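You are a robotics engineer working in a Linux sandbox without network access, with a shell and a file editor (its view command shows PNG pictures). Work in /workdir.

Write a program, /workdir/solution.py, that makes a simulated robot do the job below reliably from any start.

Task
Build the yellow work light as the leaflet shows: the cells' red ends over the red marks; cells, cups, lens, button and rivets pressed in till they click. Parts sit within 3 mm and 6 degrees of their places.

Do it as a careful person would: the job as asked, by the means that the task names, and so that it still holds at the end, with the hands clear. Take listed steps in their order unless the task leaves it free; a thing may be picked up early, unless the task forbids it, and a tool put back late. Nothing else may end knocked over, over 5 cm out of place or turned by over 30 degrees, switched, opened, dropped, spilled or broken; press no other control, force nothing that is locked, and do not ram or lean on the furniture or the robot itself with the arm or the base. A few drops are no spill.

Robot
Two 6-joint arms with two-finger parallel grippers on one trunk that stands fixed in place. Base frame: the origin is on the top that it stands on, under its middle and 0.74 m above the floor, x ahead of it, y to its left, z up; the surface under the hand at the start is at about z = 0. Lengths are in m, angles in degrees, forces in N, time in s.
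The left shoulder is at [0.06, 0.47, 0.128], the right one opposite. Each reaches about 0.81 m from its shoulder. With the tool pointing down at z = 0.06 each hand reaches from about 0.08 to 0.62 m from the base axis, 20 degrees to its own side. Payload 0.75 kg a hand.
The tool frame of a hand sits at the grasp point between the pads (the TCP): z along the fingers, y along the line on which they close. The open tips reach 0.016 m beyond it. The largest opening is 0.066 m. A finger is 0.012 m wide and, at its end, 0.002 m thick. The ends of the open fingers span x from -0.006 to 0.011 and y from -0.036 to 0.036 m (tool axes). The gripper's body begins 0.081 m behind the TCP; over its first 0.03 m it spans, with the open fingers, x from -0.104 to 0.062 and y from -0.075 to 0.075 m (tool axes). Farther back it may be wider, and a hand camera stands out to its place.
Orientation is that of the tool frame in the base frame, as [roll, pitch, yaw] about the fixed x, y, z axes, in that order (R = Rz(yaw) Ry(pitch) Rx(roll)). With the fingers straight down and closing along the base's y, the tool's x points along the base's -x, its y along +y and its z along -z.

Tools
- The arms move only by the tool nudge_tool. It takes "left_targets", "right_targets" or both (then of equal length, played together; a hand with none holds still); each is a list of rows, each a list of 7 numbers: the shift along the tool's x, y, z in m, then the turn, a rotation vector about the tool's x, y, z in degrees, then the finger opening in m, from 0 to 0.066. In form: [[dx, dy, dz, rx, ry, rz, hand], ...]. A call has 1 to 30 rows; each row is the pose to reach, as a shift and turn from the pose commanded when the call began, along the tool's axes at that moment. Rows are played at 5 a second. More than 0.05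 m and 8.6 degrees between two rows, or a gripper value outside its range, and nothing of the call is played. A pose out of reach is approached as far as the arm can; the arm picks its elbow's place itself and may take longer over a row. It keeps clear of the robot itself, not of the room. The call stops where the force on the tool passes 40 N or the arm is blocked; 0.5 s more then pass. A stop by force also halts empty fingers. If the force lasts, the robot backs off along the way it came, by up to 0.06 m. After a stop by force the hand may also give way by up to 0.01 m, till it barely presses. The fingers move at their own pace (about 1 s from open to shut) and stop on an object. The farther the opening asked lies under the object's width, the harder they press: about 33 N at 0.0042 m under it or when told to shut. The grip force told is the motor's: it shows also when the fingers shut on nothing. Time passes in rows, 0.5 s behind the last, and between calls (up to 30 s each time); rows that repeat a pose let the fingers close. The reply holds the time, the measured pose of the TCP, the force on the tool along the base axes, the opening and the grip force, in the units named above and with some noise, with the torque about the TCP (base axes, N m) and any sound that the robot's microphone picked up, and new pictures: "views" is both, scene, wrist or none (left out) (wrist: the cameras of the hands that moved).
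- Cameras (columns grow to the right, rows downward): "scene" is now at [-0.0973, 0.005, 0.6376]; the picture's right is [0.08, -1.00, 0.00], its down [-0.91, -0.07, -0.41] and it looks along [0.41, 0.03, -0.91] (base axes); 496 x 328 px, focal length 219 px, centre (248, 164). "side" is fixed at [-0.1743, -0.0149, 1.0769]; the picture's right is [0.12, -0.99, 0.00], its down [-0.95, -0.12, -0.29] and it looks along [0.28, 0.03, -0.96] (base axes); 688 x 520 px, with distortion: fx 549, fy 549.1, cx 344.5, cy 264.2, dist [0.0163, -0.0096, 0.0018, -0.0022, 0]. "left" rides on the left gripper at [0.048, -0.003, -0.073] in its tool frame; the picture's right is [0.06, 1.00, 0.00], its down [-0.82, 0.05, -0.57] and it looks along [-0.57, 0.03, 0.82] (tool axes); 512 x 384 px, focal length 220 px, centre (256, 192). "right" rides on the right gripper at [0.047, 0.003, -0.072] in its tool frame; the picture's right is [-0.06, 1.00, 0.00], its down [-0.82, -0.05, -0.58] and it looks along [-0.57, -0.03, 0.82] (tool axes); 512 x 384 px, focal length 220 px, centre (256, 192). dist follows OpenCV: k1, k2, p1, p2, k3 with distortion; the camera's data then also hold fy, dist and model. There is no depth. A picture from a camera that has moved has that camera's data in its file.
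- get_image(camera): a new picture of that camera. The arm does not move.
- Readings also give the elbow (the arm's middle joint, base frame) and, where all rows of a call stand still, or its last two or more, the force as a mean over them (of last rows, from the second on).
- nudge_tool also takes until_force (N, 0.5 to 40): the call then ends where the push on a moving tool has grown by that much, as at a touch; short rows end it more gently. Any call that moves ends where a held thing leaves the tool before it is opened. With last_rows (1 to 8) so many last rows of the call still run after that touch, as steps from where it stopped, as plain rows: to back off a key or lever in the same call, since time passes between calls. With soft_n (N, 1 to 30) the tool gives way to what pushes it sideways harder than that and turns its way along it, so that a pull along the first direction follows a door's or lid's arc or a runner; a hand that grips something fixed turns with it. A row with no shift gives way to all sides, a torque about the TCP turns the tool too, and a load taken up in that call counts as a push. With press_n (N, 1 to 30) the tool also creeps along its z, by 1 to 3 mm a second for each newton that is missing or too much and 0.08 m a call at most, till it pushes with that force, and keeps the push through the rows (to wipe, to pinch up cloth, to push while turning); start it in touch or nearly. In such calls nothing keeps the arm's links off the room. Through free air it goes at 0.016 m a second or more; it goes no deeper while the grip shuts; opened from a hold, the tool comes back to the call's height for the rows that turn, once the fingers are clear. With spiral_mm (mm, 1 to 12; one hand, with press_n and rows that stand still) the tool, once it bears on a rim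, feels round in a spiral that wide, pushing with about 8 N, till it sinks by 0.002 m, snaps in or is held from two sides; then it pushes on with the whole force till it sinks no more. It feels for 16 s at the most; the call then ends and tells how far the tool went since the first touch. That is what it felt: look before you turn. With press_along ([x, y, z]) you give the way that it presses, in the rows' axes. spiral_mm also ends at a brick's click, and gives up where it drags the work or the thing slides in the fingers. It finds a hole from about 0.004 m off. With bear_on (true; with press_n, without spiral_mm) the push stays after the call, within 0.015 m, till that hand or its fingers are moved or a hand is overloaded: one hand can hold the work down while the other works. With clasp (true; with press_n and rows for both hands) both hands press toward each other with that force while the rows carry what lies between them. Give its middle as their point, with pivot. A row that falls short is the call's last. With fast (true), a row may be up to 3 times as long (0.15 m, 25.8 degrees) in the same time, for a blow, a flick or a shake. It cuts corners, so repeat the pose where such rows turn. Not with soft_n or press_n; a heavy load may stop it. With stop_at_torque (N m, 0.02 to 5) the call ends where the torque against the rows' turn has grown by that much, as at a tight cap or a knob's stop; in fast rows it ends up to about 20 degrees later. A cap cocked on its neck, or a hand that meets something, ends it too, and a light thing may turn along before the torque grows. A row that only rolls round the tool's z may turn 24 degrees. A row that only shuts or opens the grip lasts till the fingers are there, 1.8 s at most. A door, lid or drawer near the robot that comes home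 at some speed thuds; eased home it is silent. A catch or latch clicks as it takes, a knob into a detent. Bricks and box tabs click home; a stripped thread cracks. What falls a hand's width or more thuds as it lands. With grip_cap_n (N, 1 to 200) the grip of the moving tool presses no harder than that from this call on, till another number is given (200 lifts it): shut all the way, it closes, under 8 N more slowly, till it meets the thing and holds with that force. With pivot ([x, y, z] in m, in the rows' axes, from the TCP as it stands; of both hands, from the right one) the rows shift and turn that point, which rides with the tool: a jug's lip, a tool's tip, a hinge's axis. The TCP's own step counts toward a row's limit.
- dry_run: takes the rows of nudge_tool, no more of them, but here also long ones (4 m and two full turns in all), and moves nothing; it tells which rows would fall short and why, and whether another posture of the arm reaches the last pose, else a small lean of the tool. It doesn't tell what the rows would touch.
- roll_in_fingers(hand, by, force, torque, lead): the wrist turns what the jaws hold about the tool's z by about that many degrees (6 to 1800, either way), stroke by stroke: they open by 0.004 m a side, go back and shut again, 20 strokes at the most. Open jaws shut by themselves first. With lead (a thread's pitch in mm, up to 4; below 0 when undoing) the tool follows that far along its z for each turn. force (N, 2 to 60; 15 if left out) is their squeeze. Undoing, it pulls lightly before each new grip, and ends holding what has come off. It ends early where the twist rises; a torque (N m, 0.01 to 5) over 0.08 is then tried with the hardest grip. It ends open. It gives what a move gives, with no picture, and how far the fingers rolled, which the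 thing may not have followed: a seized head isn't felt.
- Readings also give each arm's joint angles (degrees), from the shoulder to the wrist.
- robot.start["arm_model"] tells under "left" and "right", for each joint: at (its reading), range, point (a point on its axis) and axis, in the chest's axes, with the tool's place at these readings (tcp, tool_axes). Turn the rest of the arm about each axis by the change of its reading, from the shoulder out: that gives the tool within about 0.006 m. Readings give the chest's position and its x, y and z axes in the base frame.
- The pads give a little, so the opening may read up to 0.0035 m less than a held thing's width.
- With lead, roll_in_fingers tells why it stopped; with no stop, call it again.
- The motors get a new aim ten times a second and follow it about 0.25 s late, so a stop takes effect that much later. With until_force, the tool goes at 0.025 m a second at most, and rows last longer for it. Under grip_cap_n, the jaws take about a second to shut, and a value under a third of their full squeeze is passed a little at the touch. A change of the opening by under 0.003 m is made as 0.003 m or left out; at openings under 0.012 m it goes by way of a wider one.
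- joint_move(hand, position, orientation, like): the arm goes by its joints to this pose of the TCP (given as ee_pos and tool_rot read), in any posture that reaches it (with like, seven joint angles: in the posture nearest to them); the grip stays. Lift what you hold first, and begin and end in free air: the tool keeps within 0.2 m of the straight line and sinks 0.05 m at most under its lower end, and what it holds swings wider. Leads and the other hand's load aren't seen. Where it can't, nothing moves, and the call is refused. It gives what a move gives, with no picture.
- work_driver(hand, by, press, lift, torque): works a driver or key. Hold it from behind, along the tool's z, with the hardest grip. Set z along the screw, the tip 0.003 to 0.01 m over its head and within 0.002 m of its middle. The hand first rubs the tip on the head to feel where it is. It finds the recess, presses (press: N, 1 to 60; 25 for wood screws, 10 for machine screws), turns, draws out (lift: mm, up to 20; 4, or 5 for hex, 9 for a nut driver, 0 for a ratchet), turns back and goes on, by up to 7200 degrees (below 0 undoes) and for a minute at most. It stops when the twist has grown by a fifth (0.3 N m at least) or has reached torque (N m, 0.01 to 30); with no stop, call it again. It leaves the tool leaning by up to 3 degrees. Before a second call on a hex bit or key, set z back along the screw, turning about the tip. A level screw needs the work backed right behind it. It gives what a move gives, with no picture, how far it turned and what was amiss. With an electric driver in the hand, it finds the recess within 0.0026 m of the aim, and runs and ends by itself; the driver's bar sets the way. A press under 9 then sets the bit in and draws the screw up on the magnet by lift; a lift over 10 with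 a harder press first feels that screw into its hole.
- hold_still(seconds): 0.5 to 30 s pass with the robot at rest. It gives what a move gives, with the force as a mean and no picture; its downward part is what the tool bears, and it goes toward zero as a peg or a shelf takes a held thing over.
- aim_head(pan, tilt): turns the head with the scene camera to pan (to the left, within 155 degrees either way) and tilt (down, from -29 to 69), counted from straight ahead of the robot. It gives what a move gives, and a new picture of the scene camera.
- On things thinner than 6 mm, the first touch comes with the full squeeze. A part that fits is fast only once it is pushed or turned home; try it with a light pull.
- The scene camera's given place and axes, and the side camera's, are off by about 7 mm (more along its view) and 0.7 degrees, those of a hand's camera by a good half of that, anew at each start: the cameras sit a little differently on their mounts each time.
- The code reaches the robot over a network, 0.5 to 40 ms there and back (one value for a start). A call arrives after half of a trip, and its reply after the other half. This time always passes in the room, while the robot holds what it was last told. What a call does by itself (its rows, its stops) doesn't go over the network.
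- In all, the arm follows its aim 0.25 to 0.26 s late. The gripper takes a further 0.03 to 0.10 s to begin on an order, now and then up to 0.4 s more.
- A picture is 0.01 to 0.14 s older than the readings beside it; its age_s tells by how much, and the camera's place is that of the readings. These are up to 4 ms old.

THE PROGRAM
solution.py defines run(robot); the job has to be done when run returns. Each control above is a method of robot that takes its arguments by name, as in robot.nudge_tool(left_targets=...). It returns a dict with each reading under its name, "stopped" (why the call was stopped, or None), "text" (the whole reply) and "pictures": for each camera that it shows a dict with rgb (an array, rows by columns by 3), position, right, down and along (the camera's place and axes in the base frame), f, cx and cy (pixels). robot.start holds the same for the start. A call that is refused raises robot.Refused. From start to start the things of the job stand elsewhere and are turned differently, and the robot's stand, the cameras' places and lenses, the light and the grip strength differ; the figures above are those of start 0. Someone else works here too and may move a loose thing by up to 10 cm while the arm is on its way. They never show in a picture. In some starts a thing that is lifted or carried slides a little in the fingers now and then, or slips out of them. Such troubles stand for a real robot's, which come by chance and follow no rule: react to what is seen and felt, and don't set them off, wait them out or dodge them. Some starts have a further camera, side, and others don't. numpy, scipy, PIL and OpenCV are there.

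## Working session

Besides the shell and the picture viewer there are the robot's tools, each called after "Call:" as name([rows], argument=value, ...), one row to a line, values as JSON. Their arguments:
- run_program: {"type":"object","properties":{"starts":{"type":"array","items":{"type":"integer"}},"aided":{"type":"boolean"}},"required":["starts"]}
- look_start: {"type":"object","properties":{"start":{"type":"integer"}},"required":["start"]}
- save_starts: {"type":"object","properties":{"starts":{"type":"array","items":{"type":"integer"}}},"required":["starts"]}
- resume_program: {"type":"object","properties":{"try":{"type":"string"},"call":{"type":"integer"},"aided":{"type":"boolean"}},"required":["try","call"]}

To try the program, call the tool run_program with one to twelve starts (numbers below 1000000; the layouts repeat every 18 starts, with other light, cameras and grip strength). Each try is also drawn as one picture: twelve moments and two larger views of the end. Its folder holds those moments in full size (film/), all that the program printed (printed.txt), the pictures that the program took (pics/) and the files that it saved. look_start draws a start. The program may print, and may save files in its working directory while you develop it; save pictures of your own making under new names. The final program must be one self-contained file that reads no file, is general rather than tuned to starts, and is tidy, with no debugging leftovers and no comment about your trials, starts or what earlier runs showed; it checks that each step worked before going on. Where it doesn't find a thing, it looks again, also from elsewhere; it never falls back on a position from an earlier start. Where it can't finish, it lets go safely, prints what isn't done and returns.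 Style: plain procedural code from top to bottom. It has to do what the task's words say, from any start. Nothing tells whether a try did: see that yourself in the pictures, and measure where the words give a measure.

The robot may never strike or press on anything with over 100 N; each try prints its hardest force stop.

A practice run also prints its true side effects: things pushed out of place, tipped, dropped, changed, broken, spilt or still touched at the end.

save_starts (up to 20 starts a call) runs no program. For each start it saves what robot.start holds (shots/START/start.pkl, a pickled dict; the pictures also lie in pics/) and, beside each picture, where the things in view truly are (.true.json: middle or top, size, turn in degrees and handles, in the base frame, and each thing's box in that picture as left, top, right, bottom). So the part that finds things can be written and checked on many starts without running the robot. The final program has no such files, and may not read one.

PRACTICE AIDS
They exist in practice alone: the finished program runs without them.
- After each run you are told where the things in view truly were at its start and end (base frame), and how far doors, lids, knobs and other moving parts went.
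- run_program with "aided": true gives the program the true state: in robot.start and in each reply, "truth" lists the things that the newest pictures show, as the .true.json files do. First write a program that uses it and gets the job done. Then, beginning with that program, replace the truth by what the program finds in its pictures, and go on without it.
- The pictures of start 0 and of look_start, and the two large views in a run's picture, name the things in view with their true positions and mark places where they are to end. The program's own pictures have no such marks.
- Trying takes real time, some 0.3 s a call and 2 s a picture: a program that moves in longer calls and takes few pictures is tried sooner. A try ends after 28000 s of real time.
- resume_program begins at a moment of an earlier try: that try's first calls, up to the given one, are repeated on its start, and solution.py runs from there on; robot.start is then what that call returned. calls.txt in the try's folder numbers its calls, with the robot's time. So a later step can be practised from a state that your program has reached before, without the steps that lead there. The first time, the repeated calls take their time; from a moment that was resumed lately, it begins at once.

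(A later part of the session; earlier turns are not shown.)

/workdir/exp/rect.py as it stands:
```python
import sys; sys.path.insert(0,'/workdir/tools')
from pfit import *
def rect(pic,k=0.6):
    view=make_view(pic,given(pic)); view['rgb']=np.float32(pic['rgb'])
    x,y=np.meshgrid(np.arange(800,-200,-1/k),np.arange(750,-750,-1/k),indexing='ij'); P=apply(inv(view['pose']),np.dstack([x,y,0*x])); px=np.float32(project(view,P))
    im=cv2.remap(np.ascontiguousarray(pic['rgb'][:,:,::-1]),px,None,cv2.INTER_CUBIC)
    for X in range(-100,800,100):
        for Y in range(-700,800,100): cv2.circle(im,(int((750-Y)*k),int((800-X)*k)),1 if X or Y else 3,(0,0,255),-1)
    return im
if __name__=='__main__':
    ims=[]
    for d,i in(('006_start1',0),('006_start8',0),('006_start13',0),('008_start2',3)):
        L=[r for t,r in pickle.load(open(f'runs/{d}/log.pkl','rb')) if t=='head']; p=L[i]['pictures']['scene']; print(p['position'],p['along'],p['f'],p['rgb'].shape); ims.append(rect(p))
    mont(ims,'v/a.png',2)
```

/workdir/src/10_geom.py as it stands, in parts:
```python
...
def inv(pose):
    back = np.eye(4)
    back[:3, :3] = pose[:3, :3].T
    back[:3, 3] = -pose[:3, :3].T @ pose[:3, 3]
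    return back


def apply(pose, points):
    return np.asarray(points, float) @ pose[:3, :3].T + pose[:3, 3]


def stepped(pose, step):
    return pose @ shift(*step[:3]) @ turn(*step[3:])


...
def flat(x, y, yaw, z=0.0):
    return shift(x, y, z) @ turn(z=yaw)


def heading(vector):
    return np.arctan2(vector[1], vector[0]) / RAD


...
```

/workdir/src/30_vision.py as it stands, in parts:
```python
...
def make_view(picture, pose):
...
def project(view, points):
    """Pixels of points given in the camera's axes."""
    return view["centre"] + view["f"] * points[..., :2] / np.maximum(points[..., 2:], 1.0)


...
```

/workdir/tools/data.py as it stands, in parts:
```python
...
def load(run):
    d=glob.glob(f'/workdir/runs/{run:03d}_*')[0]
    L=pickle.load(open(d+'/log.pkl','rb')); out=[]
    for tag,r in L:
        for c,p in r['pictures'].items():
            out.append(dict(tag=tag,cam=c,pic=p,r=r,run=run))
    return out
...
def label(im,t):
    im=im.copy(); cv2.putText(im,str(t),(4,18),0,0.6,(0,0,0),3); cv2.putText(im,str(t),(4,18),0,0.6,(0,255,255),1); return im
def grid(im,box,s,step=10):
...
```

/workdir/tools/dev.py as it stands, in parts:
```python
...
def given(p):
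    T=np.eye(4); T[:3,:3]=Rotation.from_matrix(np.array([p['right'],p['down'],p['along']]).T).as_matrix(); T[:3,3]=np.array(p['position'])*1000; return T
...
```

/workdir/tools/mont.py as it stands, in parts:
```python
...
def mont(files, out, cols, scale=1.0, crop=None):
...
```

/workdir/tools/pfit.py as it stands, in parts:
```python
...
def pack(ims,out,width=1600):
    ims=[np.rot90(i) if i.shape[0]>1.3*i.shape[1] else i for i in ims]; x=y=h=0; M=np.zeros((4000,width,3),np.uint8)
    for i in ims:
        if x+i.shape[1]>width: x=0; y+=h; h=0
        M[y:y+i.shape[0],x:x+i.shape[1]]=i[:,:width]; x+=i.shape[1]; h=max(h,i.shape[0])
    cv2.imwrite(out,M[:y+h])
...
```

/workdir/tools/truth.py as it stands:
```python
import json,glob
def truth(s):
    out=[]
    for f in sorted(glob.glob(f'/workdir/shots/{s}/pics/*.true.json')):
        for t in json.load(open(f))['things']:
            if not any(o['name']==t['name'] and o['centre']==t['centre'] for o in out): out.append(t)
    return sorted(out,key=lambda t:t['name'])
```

Call:
run_program(starts=[30,31,32,33,34,35], aided=true)

```text
start 30: the program ran to its end; ended at 10 s after 5 calls; force stops 0; side effects: none; picture: runs/011_start30/film.png
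truly, at the start (base frame, m): work light back middle [0.353, 0.195, 0.022], turned -97.0 degrees; switch board middle [0.423, 0.002, 0.012], turned -27.0 degrees; lamp strip middle [0.335, -0.019, 0.006], turned 86.0 degrees; work light front middle [0.43, -0.2, 0.017], turned -171.0 degrees; lithium cell middle [0.229, 0.545, 0.009], turned 158.0 degrees; lithium cell middle [0.474, 0.285, 0.009], turned 57.0 degrees; beam cup middle [0.176, 0.039, 0.008], turned -48.0 degrees; beam cup middle [0.449, 0.198, 0.008], turned 109.0 degrees; beam cup middle [0.485, -0.035, 0.008], turned 90.0 degrees; beam cup middle [0.257, -0.26, 0.008], turned -178.0 degrees; bar lens middle [0.272, 0.21, 0.006], turned 95.0 degrees; rubber button middle [0.368, 0.496, 0.009], turned 47.0 degrees; push rivet middle [0.424, 0.36, 0.006], turned -151.0 degrees; push rivet middle [0.504, 0.162, 0.006], turned 66.0 degrees; push rivet middle [0.24, 0.064, 0.006], turned 141.0 degrees; leaflet middle [0.644, 0.099, 0.133], turned -90.0 degrees
truly, at the end (base frame, m): work light back middle [0.353, 0.195, 0.022], turned -97.0 degrees; switch board middle [0.423, 0.002, 0.012], turned -27.0 degrees; lamp strip middle [0.335, -0.019, 0.006], turned 86.0 degrees; work light front middle [0.43, -0.2, 0.017], turned -171.0 degrees; lithium cell middle [0.229, 0.545, 0.009], turned 158.0 degrees; lithium cell middle [0.474, 0.285, 0.009], turned 57.0 degrees; beam cup middle [0.176, 0.039, 0.008], turned -48.0 degrees; beam cup middle [0.449, 0.198, 0.008], turned 109.0 degrees; beam cup middle [0.485, -0.035, 0.008], turned 90.0 degrees; beam cup middle [0.257, -0.26, 0.008], turned -178.0 degrees; bar lens middle [0.272, 0.21, 0.006], turned 95.0 degrees; rubber button middle [0.368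, 0.496, 0.009], turned 47.0 degrees; push rivet middle [0.424, 0.36, 0.006], turned -151.0 degrees; push rivet middle [0.504, 0.162, 0.006], turned 66.0 degrees; push rivet middle [0.24, 0.064, 0.006], turned 141.0 degrees; key torch middle [0.285, -0.59, 0.011], turned 71.0 degrees

start 31: the program ran to its end; ended at 9 s after 5 calls; force stops 0; side effects: none; picture: runs/011_start31/film.png
truly, at the start (base frame, m): work light back middle [0.142, 0.129, 0.022], turned -106.0 degrees; switch board middle [-0.018, 0.191, 0.012], turned 32.0 degrees; lamp strip middle [0.186, -0.163, 0.006], turned -61.0 degrees; work light front middle [0.391, -0.254, 0.017], turned 40.0 degrees; lithium cell middle [0.36, 0.271, 0.009], turned 28.0 degrees; lithium cell middle [0.242, 0.332, 0.014], turned 149.0 degrees; beam cup middle [0.209, -0.393, 0.008], turned 160.0 degrees; beam cup middle [0.252, 0.166, 0.008], turned -151.0 degrees; beam cup middle [0.356, -0.072, 0.008], turned -80.0 degrees; beam cup middle [0.014, -0.088, 0.008], turned 72.0 degrees; bar lens middle [0.335, 0.037, 0.006], turned -155.0 degrees; rubber button middle [-0.018, 0.282, 0.009], turned 97.0 degrees; push rivet middle [0.422, 0.229, 0.006], turned 23.0 degrees; push rivet middle [0.345, 0.113, 0.006], turned -61.0 degrees; push rivet middle [0.33, 0.201, 0.006], turned 93.0 degrees; leaflet middle [0.546, 0.068, 0.133], turned -90.0 degrees
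truly, at the end (base frame, m): work light back middle [0.142, 0.129, 0.022], turned -106.0 degrees; switch board middle [-0.018, 0.191, 0.012], turned 32.0 degrees; lamp strip middle [0.186, -0.163, 0.006], turned -61.0 degrees; work light front middle [0.391, -0.254, 0.017], turned 40.0 degrees; lithium cell middle [0.36, 0.271, 0.009], turned 28.0 degrees; lithium cell middle [0.242, 0.332, 0.014], turned 149.0 degrees; beam cup middle [0.209, -0.393, 0.008], turned 160.0 degrees; beam cup middle [0.252, 0.166, 0.008], turned -151.0 degrees; beam cup middle [0.356, -0.072, 0.008], turned -80.0 degrees; beam cup middle [0.014, -0.088, 0.008], turned 72.0 degrees; bar lens middle [0.335, 0.037, 0.006], turned -155.0 degrees; rubber button middle [-0.018, 0.282, 0.009], turned 97.0 degrees; push rivet middle [0.422, 0.229, 0.006], turned 23.0 degrees; push rivet middle [0.345, 0.113, 0.006], turned -61.0 degrees; push rivet middle [0.33, 0.201, 0.006], turned 93.0 degrees; parts stand middle [0.198, 0.351, 0.011], turned -101.0 degrees

start 32: the program ran to its end; ended at 10 s after 5 calls; force stops 0; side effects: none; picture: runs/011_start32/film.png
truly, at the start (base frame, m): work light back middle [0.18, 0.036, 0.022], turned 156.0 degrees; switch board middle [0.434, -0.072, 0.012], turned -84.0 degrees; lamp strip middle [0.067, -0.089, 0.006], turned -175.0 degrees; work light front middle [0.434, -0.365, 0.017], turned -1.0 degrees; lithium cell middle [0.218, 0.43, 0.009], turned -155.0 degrees; lithium cell middle [0.059, 0.191, 0.009], turned -63.0 degrees; beam cup middle [0.268, -0.31, 0.008], turned 106.0 degrees; beam cup middle [0.188, -0.111, 0.008], turned -28.0 degrees; beam cup middle [0.267, -0.228, 0.008], turned 152.0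 degrees; beam cup middle [0.213, -0.351, 0.008], turned 17.0 degrees; bar lens middle [0.329, -0.146, 0.006], turned 179.0 degrees; rubber button middle [0.276, 0.157, 0.009], turned -123.0 degrees; push rivet middle [0.323, 0.136, 0.006], turned 13.0 degrees; push rivet middle [0.191, 0.224, 0.012], turned -94.0 degrees; push rivet middle [0.417, 0.05, 0.006], turned 28.0 degrees; push rivet middle [0.396, 0.265, 0.006], turned 124.0 degrees
truly, at the end (base frame, m): work light back middle [0.18, 0.036, 0.022], turned 156.0 degrees; switch board middle [0.434, -0.072, 0.012], turned -84.0 degrees; lamp strip middle [0.067, -0.089, 0.006], turned -175.0 degrees; work light front middle [0.434, -0.365, 0.017], turned -1.0 degrees; lithium cell middle [0.218, 0.43, 0.009], turned -155.0 degrees; lithium cell middle [0.059, 0.191, 0.009], turned -63.0 degrees; beam cup middle [0.268, -0.31, 0.008], turned 106.0 degrees; beam cup middle [0.188, -0.111, 0.008], turned -28.0 degrees; beam cup middle [0.267, -0.228, 0.008], turned 152.0 degrees; beam cup middle [0.213, -0.351, 0.008], turned 17.0 degrees; bar lens middle [0.329, -0.146, 0.006], turned 179.0 degrees; rubber button middle [0.276, 0.157, 0.009], turned -123.0 degrees; push rivet middle [0.323, 0.136, 0.006], turned 13.0 degrees; push rivet middle [0.191, 0.224, 0.012], turned -94.0 degrees; push rivet middle [0.417, 0.05, 0.006], turned 28.0 degrees; push rivet middle [0.396, 0.265, 0.006], turned 124.0 degrees

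start 33: the program ran to its end; ended at 9 s after 5 calls; force stops 0; side effects: none; picture: runs/011_start33/film.png
truly, at the start (base frame, m): work light back middle [0.272, 0.02, 0.022], turned 82.0 degrees; switch board middle [0.081, 0.051, 0.012], turned -157.0 degrees; lamp strip middle [0.111, -0.244, 0.006], turned 138.0 degrees; work light front middle [0.362, -0.214, 0.017], turned -77.0 degrees; lithium cell middle [0.32, 0.201, 0.009], turned -19.0 degrees; lithium cell middle [-0.034, 0.164, 0.009], turned 52.0 degrees; beam cup middle [0.15, -0.077, 0.008], turned 159.0 degrees; beam cup middle [0.275, -0.136, 0.008], turned -131.0 degrees; beam cup middle [0.146, -0.367, 0.008], turned 102.0 degrees; beam cup middle [0.408, -0.38, 0.008], turned 102.0 degrees; bar lens middle [0.372, -0.006, 0.006], turned -88.0 degrees; rubber button middle [0.329, 0.327, 0.009], turned -36.0 degrees; push rivet middle [0.38, 0.2, 0.006], turned 120.0 degrees; push rivet middle [0.175, 0.36, 0.006], turned -81.0 degrees; push rivet middle [0.189, 0.42, 0.006], turned 29.0 degrees; push rivet middle [0.161, 0.044, 0.006], turned 69.0 degrees
truly, at the end (base frame, m): work light back middle [0.272, 0.02, 0.022], turned 82.0 degrees; switch board middle [0.081, 0.051, 0.012], turned -157.0 degrees; lamp strip middle [0.111, -0.244, 0.006], turned 138.0 degrees; work light front middle [0.362, -0.214, 0.017], turned -77.0 degrees; lithium cell middle [0.32, 0.201, 0.009], turned -19.0 degrees; lithium cell middle [-0.034, 0.164, 0.009], turned 52.0 degrees; beam cup middle [0.15, -0.077, 0.008], turned 159.0 degrees; beam cup middle [0.275, -0.136, 0.008], turned -131.0 degrees; beam cup middle [0.146, -0.367, 0.008], turned 102.0 degrees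; beam cup middle [0.408, -0.38, 0.008], turned 102.0 degrees; bar lens middle [0.372, -0.006, 0.006], turned -88.0 degrees; rubber button middle [0.329, 0.327, 0.009], turned -36.0 degrees; push rivet middle [0.38, 0.2, 0.006], turned 120.0 degrees; push rivet middle [0.175, 0.36, 0.006], turned -81.0 degrees; push rivet middle [0.189, 0.42, 0.006], turned 29.0 degrees; push rivet middle [0.161, 0.044, 0.006], turned 69.0 degrees

start 34: the program ran to its end; ended at 9 s after 5 calls; force stops 0; side effects: none; picture: runs/011_start34/film.png
truly, at the start (base frame, m): work light back middle [0.286, 0.068, 0.022], turned 158.0 degrees; switch board middle [0.407, 0.203, 0.012], turned 20.0 degrees; lamp strip middle [0.132, -0.101, 0.006], turned 92.0 degrees; work light front middle [0.404, -0.327, 0.017], turned 76.0 degrees; lithium cell middle [0.228, 0.215, 0.015], turned 78.0 degrees; lithium cell middle [0.36, 0.424, 0.009], turned 177.0 degrees; beam cup middle [0.212, -0.035, 0.008], turned 56.0 degrees; beam cup middle [0.354, -0.478, 0.008], turned -22.0 degrees; beam cup middle [0.311, -0.119, 0.008], turned -45.0 degrees; beam cup middle [0.228, -0.249, 0.008], turned -176.0 degrees; bar lens middle [0.447, 0.001, 0.006], turned 78.0 degrees; rubber button middle [0.088, 0.235, 0.009], turned 151.0 degrees; push rivet middle [0.318, 0.258, 0.006], turned 37.0 degrees; push rivet middle [0.396, 0.316, 0.006], turned -19.0 degrees; push rivet middle [0.311, -0.037, 0.006], turned -123.0 degrees; push rivet middle [0.283, 0.375, 0.006], turned 71.0 degrees
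truly, at the end (base frame, m): work light back middle [0.286, 0.068, 0.022], turned 158.0 degrees; switch board middle [0.407, 0.203, 0.012], turned 20.0 degrees; lamp strip middle [0.132, -0.101, 0.006], turned 92.0 degrees; work light front middle [0.404, -0.327, 0.017], turned 76.0 degrees; lithium cell middle [0.228, 0.215, 0.015], turned 78.0 degrees; lithium cell middle [0.36, 0.424, 0.009], turned 177.0 degrees; beam cup middle [0.212, -0.035, 0.008], turned 56.0 degrees; beam cup middle [0.354, -0.478, 0.008], turned -22.0 degrees; beam cup middle [0.311, -0.119, 0.008], turned -45.0 degrees; beam cup middle [0.228, -0.249, 0.008], turned -176.0 degrees; bar lens middle [0.447, 0.001, 0.006], turned 78.0 degrees; rubber button middle [0.088, 0.235, 0.009], turned 151.0 degrees; push rivet middle [0.318, 0.258, 0.006], turned 37.0 degrees; push rivet middle [0.396, 0.316, 0.006], turned -19.0 degrees; push rivet middle [0.311, -0.037, 0.006], turned -123.0 degrees; push rivet middle [0.283, 0.375, 0.006], turned 71.0 degrees

start 35: the program ran to its end; ended at 9 s after 5 calls; force stops 0; side effects: none; picture: runs/011_start35/film.png
truly, at the start (base frame, m): work light back middle [0.279, -0.048, 0.022], turned 85.0 degrees; switch board middle [0.361, 0.227, 0.012], turned 62.0 degrees; lamp strip middle [0.114, -0.25, 0.006], turned 2.0 degrees; work light front middle [0.421, -0.332, 0.017], turned 3.0 degrees; lithium cell middle [0.071, 0.325, 0.009], turned 39.0 degrees; lithium cell middle [0.491, 0.301, 0.009], turned -162.0 degrees; beam cup middle [0.366, -0.23, 0.008], turned -142.0 degrees; beam cup middle [0.253, 0.111, 0.008], turned 29.0 degrees; beam cup middle [0.365, -0.019, 0.008], turned -176.0 degrees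; beam cup middle [0.298, -0.204, 0.008], turned 1.0 degrees; bar lens middle [0.423, 0.105, 0.006], turned -68.0 degrees; push rivet middle [0.346, 0.101, 0.006], turned 20.0 degrees; push rivet middle [0.334, 0.324, 0.006], turned 91.0 degrees; push rivet middle [0.144, 0.077, 0.006], turned 43.0 degrees; push rivet middle [0.129, 0.178, 0.006], turned 125.0 degrees; leaflet middle [0.59, 0.009, 0.133], turned -89.0 degrees
truly, at the end (base frame, m): work light back middle [0.279, -0.048, 0.022], turned 85.0 degrees; switch board middle [0.361, 0.227, 0.012], turned 62.0 degrees; lamp strip middle [0.114, -0.25, 0.006], turned 2.0 degrees; work light front middle [0.421, -0.332, 0.017], turned 3.0 degrees; lithium cell middle [0.071, 0.325, 0.009], turned 39.0 degrees; lithium cell middle [0.491, 0.301, 0.009], turned -162.0 degrees; beam cup middle [0.366, -0.23, 0.008], turned -142.0 degrees; beam cup middle [0.253, 0.111, 0.008], turned 29.0 degrees; beam cup middle [0.365, -0.019, 0.008], turned -176.0 degrees; beam cup middle [0.298, -0.204, 0.008], turned 1.0 degrees; bar lens middle [0.423, 0.105, 0.006], turned -68.0 degrees; push rivet middle [0.346, 0.101, 0.006], turned 20.0 degrees; push rivet middle [0.334, 0.324, 0.006], turned 91.0 degrees; push rivet middle [0.144, 0.077, 0.006], turned 43.0 degrees; push rivet middle [0.129, 0.178, 0.006], turned 125.0 degrees; key torch middle [0.334, -0.74, 0.011], turned 71.0 degrees
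```

```bash
cd /workdir && cat > /tmp/a.py <<'E'
import pickle,glob,json
seen={}
for d in sorted(glob.glob('runs/01[01]_*')):
    L=pickle.load(open(d+'/log.pkl','rb'))
    for tag,r in L:
        for t in r.get('truth',[]):
            if not any(k in t['name'] for k in('work light','switch b','lamp s','lithium','beam','bar l','rubber b','push r')):
                seen.setdefault(t['name'],{})[d[-2:]]=(t['centre'],t['size'],t['yaw'])
for k,v in seen.items():
    print(k,len(v))
    for s,x in list(v.items())[:18 if k in('leaflet','parts stand') else 3]: print('   ',s,x)
print(L[1][1].keys())
E
python3 /tmp/a.py; cat > /tmp/b.py <<'E'
import sys; sys.path.insert(0,'/workdir/exp'); sys.path.insert(0,'/workdir/tools')
from rect import *
ims=[]
for d in sorted(glob.glob('runs/01[01]_*')):
    p=pickle.load(open(d+'/log.pkl','rb'))[1][1]['pictures']['scene']; ims.append(label(rect(p,0.42)[:380],d[-2:]))
mont(ims[:9],'v/a.png',3); mont(ims[9:],'v/b.png',3)
E
python3 /tmp/b.py
```

```text
leaflet 3
    30 ([0.644, 0.099, 0.133], [0.42, 0.193, 0.265], -90.0)
    31 ([0.546, 0.068, 0.133], [0.42, 0.193, 0.265], -90.0)
    35 ([0.59, 0.009, 0.133], [0.42, 0.193, 0.265], -89.0)
key torch 2
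    30 ([0.285, -0.59, 0.011], [0.026, 0.037, 0.063], 71.0)
    35 ([0.334, -0.74, 0.011], [0.026, 0.037, 0.063], 71.0)
parts stand 1
    31 ([0.198, 0.351, 0.011], [0.18, 0.08, 0.021], -101.0)
dict_keys(['stopped', 'text', 'time', 'left_ee_pos', 'left_tool_rot', 'left_force', 'left_torque', 'left_opening', 'left_grasp_force', 'left_joint angles', 'left_elbow', 'right_ee_pos', 'right_tool_rot', 'right_force', 'right_torque', 'right_opening', 'right_grasp_force', 'right_joint angles', 'right_elbow', 'chest position', 'chest axes', 'head pan, tilt', 'truth', 'pictures'])
```

View /workdir/v/a.png

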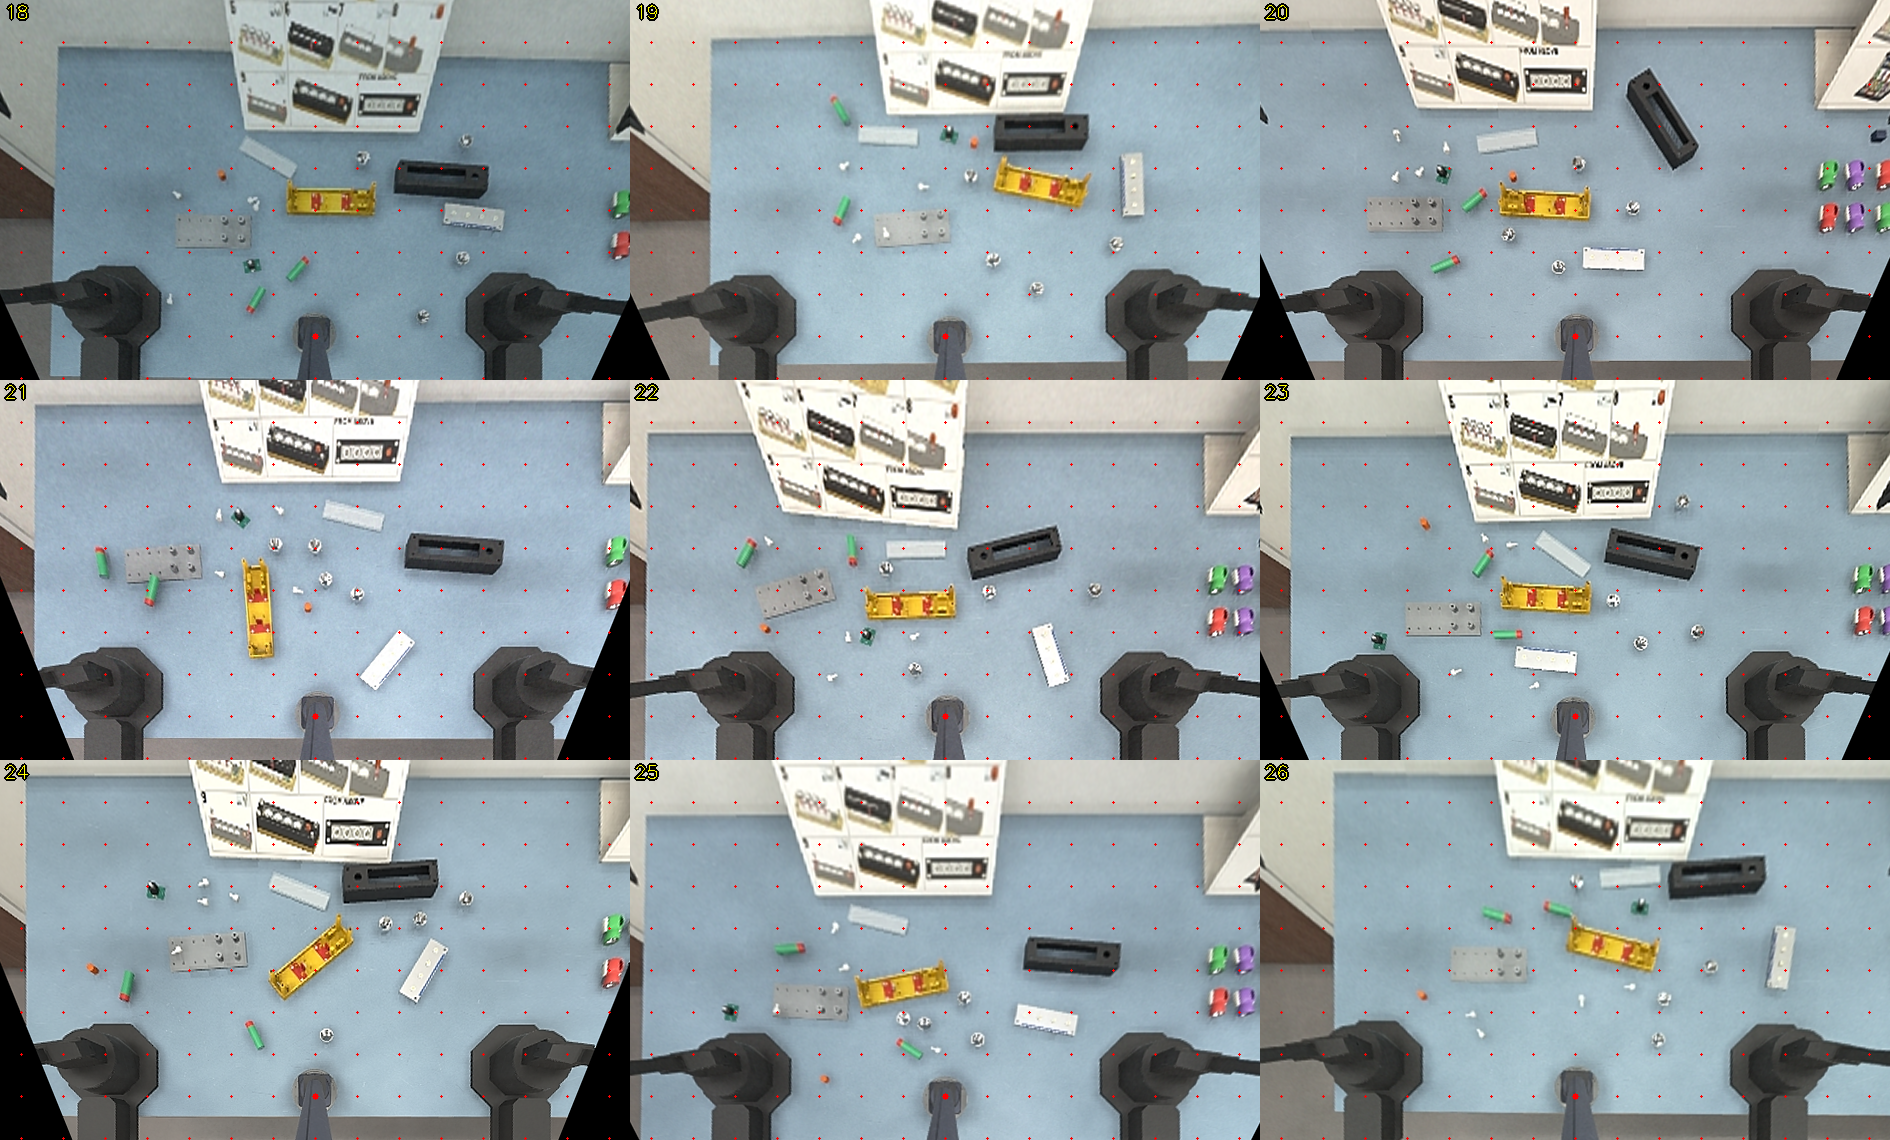

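View /workdir/v/b.png

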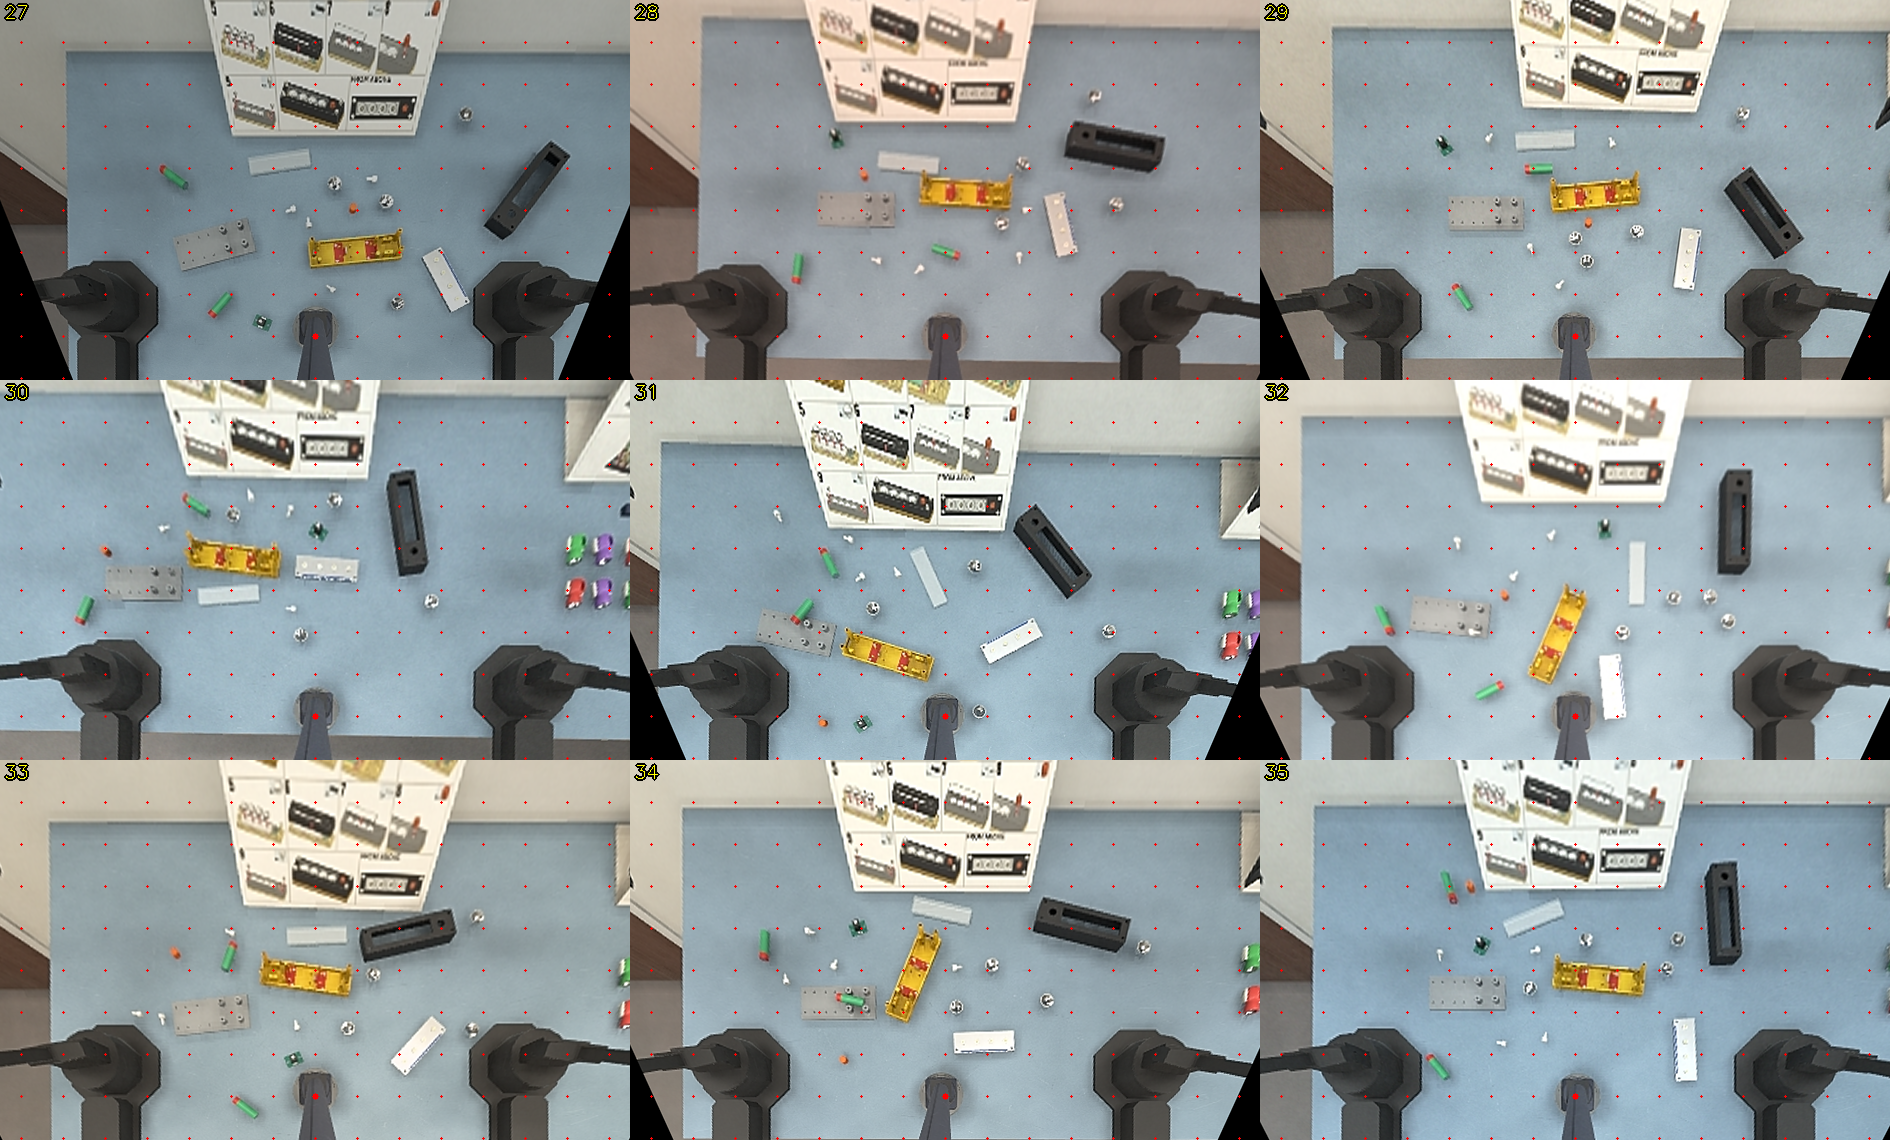

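```bash
cd /workdir && cat > /tmp/a.py <<'E'
import sys; sys.path.insert(0,'/workdir/tools')
from pfit import *
ims=[]
for s in range(18):
    p=pickle.load(open(f'shots/{s}/start.pkl','rb'))['pictures']['left']; ims.append(label(cv2.resize(np.ascontiguousarray(p['rgb'][:,:,::-1]),None,fx=.6,fy=.6,interpolation=cv2.INTER_AREA),s))
mont(ims,'v/a.png',6)
E
python3 /tmp/a.py
```

```text
(no output)
```

View /workdir/v/a.png

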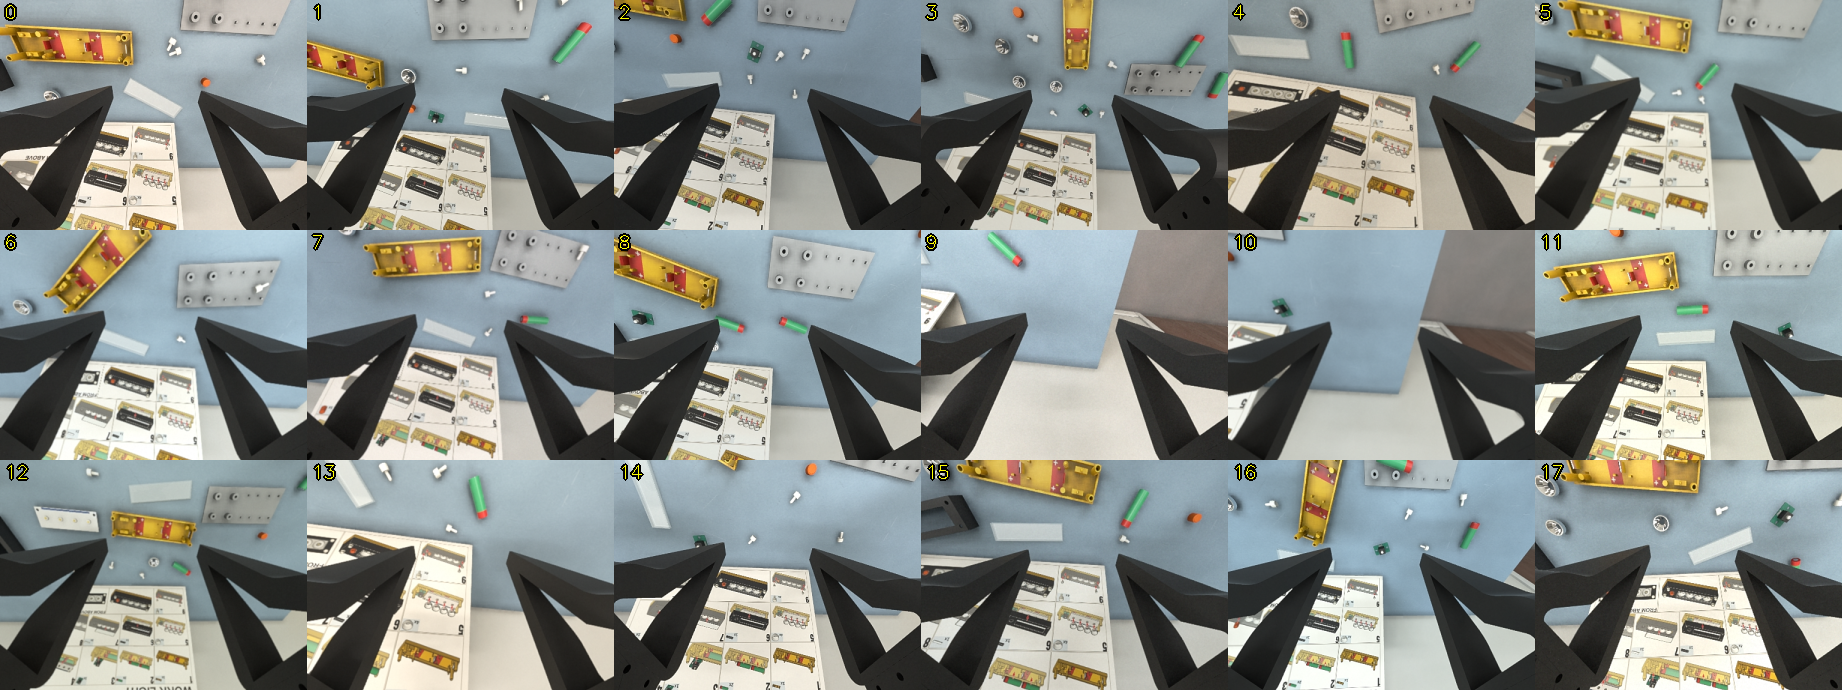

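```bash
cd /workdir && cat > /tmp/a.py <<'E'
import sys; sys.path.insert(0,'/workdir/tools')
from pfit import *
ims=[]
for s,b in((6,(285,40,480,140)),(7,(295,0,490,100)),(8,(245,5,440,120)),(11,(290,0,485,90))):
    p=pickle.load(open(f'shots/{s}/start.pkl','rb'))['pictures']['left']; ims.append(grid(np.ascontiguousarray(p['rgb'][:,:,::-1]),b,4))
pack(ims,'v/a.png',1560)
E
python3 /tmp/a.py
```

```text
(no output)
```

View /workdir/v/a.png

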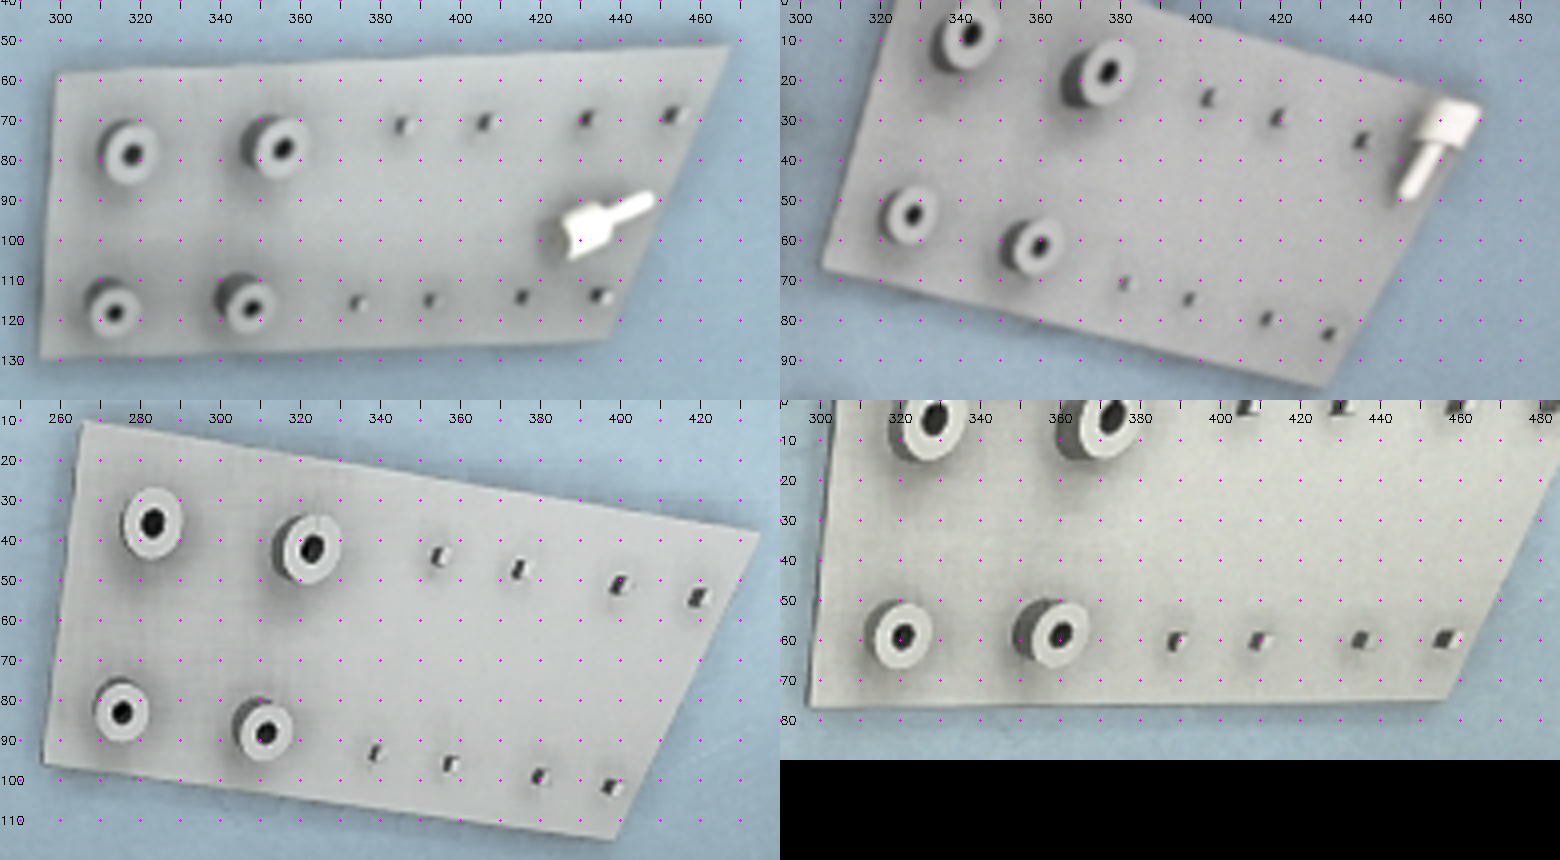

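```bash
cd /workdir && cat > /tmp/a.py <<'E'
import sys; sys.path.insert(0,'/workdir/tools')
from pfit import *
def go(s,corners,tubes,studs):
    p=pickle.load(open(f'shots/{s}/start.pkl','rb'))['pictures']['left']; K=np.array([[p['f'],0,256],[0,p['f'],192],[0,0,1.]])
    obj=np.array([[90,-40,6],[-90,-40,6],[-90,40,6],[90,40,6.]]); obj[:,1]*=-1
    best=None
    for sg in(1,-1):
        o=obj*[1,sg,1]; ok,r,t=cv2.solvePnP(o,np.array(corners,float),K,None,flags=cv2.SOLVEPNP_IPPE); T=np.eye(4); T[:3,:3]=cv2.Rodrigues(r)[0]; T[:3,3]=t.ravel(); C=inv(T)
        if C[2,3]>0: break
    print('cam',C[:3,3])
    def bp(px,z):
        d=C[:3,:3]@np.r_[(np.array(px)-[256,192])/p['f'],1]; return (C[:3,3]+d*(z-C[2,3])/d[2])[:2]
    print([bp(x,21) for x in tubes]); print([bp(x,6) for x in studs[:4]],[bp(x,10) for x in studs[4:]])
go(8,[(265.5,10),(435.5,38),(399,115),(255.5,96)],[(283.2,35.8),(323,42),(275.5,83),(311.5,88.2),(276,34.8),(290.5,37)],[(353,44),(373.3,47),(397.6,51),(417.3,54.2),(356.5,44),(377,47.3),(401.8,51.3),(422,54.4)])
go(6,[(298.7,58),(467.5,51),(437,125.3),(294.8,129.7)],[(318,78.5),(355.7,77),(313.6,118.2),(348,117)],[(383.6,71.5),(404.3,70.7),(430,70),(450.5,69),(387,71.3),(408,70.5),(434,69.6),(455,68.7)])
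# leaflet lean
sys.path.insert(0,'/workdir/exp')
from rect import *
ims=[]
for d in('011_start30','011_start31'):
    L=pickle.load(open(f'runs/{d}/log.pkl','rb')); p=L[3][1]['pictures']['scene']; view=make_view(p,given(p)); im=cv2.resize(np.ascontiguousarray(p['rgb'][:,:,::-1]),None,fx=2,fy=2,interpolation=cv2.INTER_CUBIC)
    c={'30':(644,99),'31':(546,68)}[d[-2:]]
    for dx,col in((96.5,(0,0,255)),(48,(255,0,0)),(0,(0,160,0))):
        P=np.array([[-96.5,-210,0],[-96.5,210,0],[dx,210,265],[dx,-210,265]])+[*c,0]
        cv2.polylines(im,[np.int32(project(view,apply(inv(view['pose']),P))*2)],True,col,1)
    ims.append(im[:420])
pack(ims,'v/a.png',2000)
E
python3 /tmp/a.py
```

```text
cam [ -76.5  -127.57 -252.27]
[array([-65.14, -23.96]), array([-21.41, -18.12]), array([-70.64,  28.69]), array([-23.89,  35.04]), array([-72.94, -24.88]), array([-57.18, -22.84])]
[array([  6.5 , -22.37]), array([ 28.06, -19.65]), array([ 54.35, -15.97]), array([ 75.94, -12.98])] [array([ 11.38, -20.75]), array([ 33.59, -17.71]), array([ 60.84, -13.97]), array([ 83.25, -11.03])]
cam [-142.38 -145.52 -238.54]
[array([-64.71,  -9.76]), array([-20.14, -10.6 ]), array([-58.65,  45.74]), array([-10.85,  45.  ])]
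[array([  1.53, -23.8 ]), array([ 24.1 , -24.19]), array([ 52.26, -24.37]), array([ 74.38, -24.98])] [array([  7.62, -21.95]), array([ 30.89, -22.34]), array([ 59.69, -22.73]), array([ 82.78, -23.23])]
```

View /workdir/v/a.png

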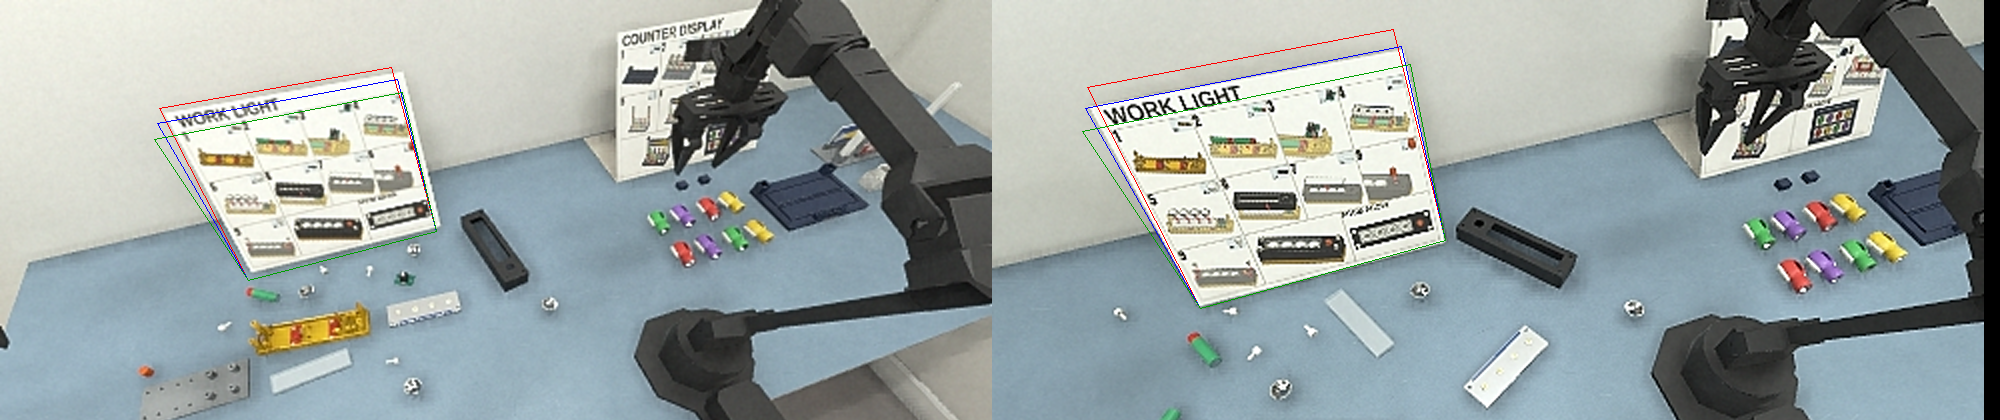

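```bash
cd /workdir && cat > /tmp/a.py <<'E'
import sys; sys.path.insert(0,'/workdir/tools')
from pfit import *
from scipy.optimize import least_squares
def go(s,corners,tubes,studs):
    p=pickle.load(open(f'shots/{s}/start.pkl','rb'))['pictures']['left']; G=given(p)
    def bp(C,px,z):
        d=C[:3,:3]@np.r_[(np.array(px)-[256,192])/p['f'],1]; return (C[:3,3]+d*(z-C[2,3])/d[2])[:2]
    W=np.array([bp(G,c,6) for c in corners]); B=flat(*W.mean(0),heading(W[0]-W[1])); o=np.sign(apply(inv(B),np.c_[W,[6]*4]))*[90,40,6]
    f=lambda x:np.ravel([bp(stepped(inv(B)@G,x),c,6)-q[:2] for c,q in zip(corners,o)])
    S=least_squares(f,np.zeros(6)); C=stepped(inv(B)@G,S.x); print(S.x,S.fun,C[:3,3])
    print([bp(C,x,21) for x in tubes]); print([bp(C,x,6) for x in studs[:4]],[bp(C,x,11) for x in studs[4:]])
go(8,[(265.5,10),(435.5,38),(399,115),(255.5,96)],[(283.2,35.8),(323,42),(275.5,83),(311.5,88.2),(276,34.8),(290.5,37)],[(353,44),(373.3,47),(397.6,51),(417.3,54.2),(356.5,44),(377,47.3),(401.8,51.3),(422,54.4)])
go(6,[(298.7,58),(467.5,51),(437,125.3),(294.8,129.7)],[(318,78.5),(355.7,77),(313.6,118.2),(348,117)],[(383.6,71.5),(404.3,70.7),(430,70),(450.5,69),(387,71.3),(408,70.5),(434,69.6),(455,68.7)])
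E
python3 /tmp/a.py
```

```text
[ 3.69  5.48 -0.38  0.89 -0.67 -0.41] [ 0.04 -0.01 -0.06  0.37 -0.1  -0.38  0.12  0.01] [ 95.3  -10.22 287.48]
[array([ 70.04, -21.05]), array([ 29.54, -21.02]), array([70.29, 21.46]), array([29.82, 21.62]), array([ 77.24, -20.96]), array([ 62.68, -21.  ])]
[array([ -6.26, -23.88]), array([-28.74, -24.02]), array([-56.19, -23.83]), array([-78.76, -23.71])] [array([ -8.07, -24.09]), array([-30.49, -24.  ]), array([-58.03, -23.89]), array([-80.73, -23.92])]
[11.67  9.22 -1.75  1.42 -1.89 -1.03] [ 0.19 -0.1  -0.03  0.2  -0.01 -0.13 -0.15  0.03] [130.12 -50.58 292.23]
[array([ 69.93, -20.61]), array([ 29.35, -20.63]), array([70.28, 22.01]), array([29.63, 21.9 ])]
[array([ -6.32, -23.44]), array([-29.14, -23.4 ]), array([-57.34, -23.07]), array([-79.49, -23.24])] [array([ -7.61, -23.97]), array([-30.33, -23.93]), array([-58.25, -23.78]), array([-80.55, -23.84])]
```

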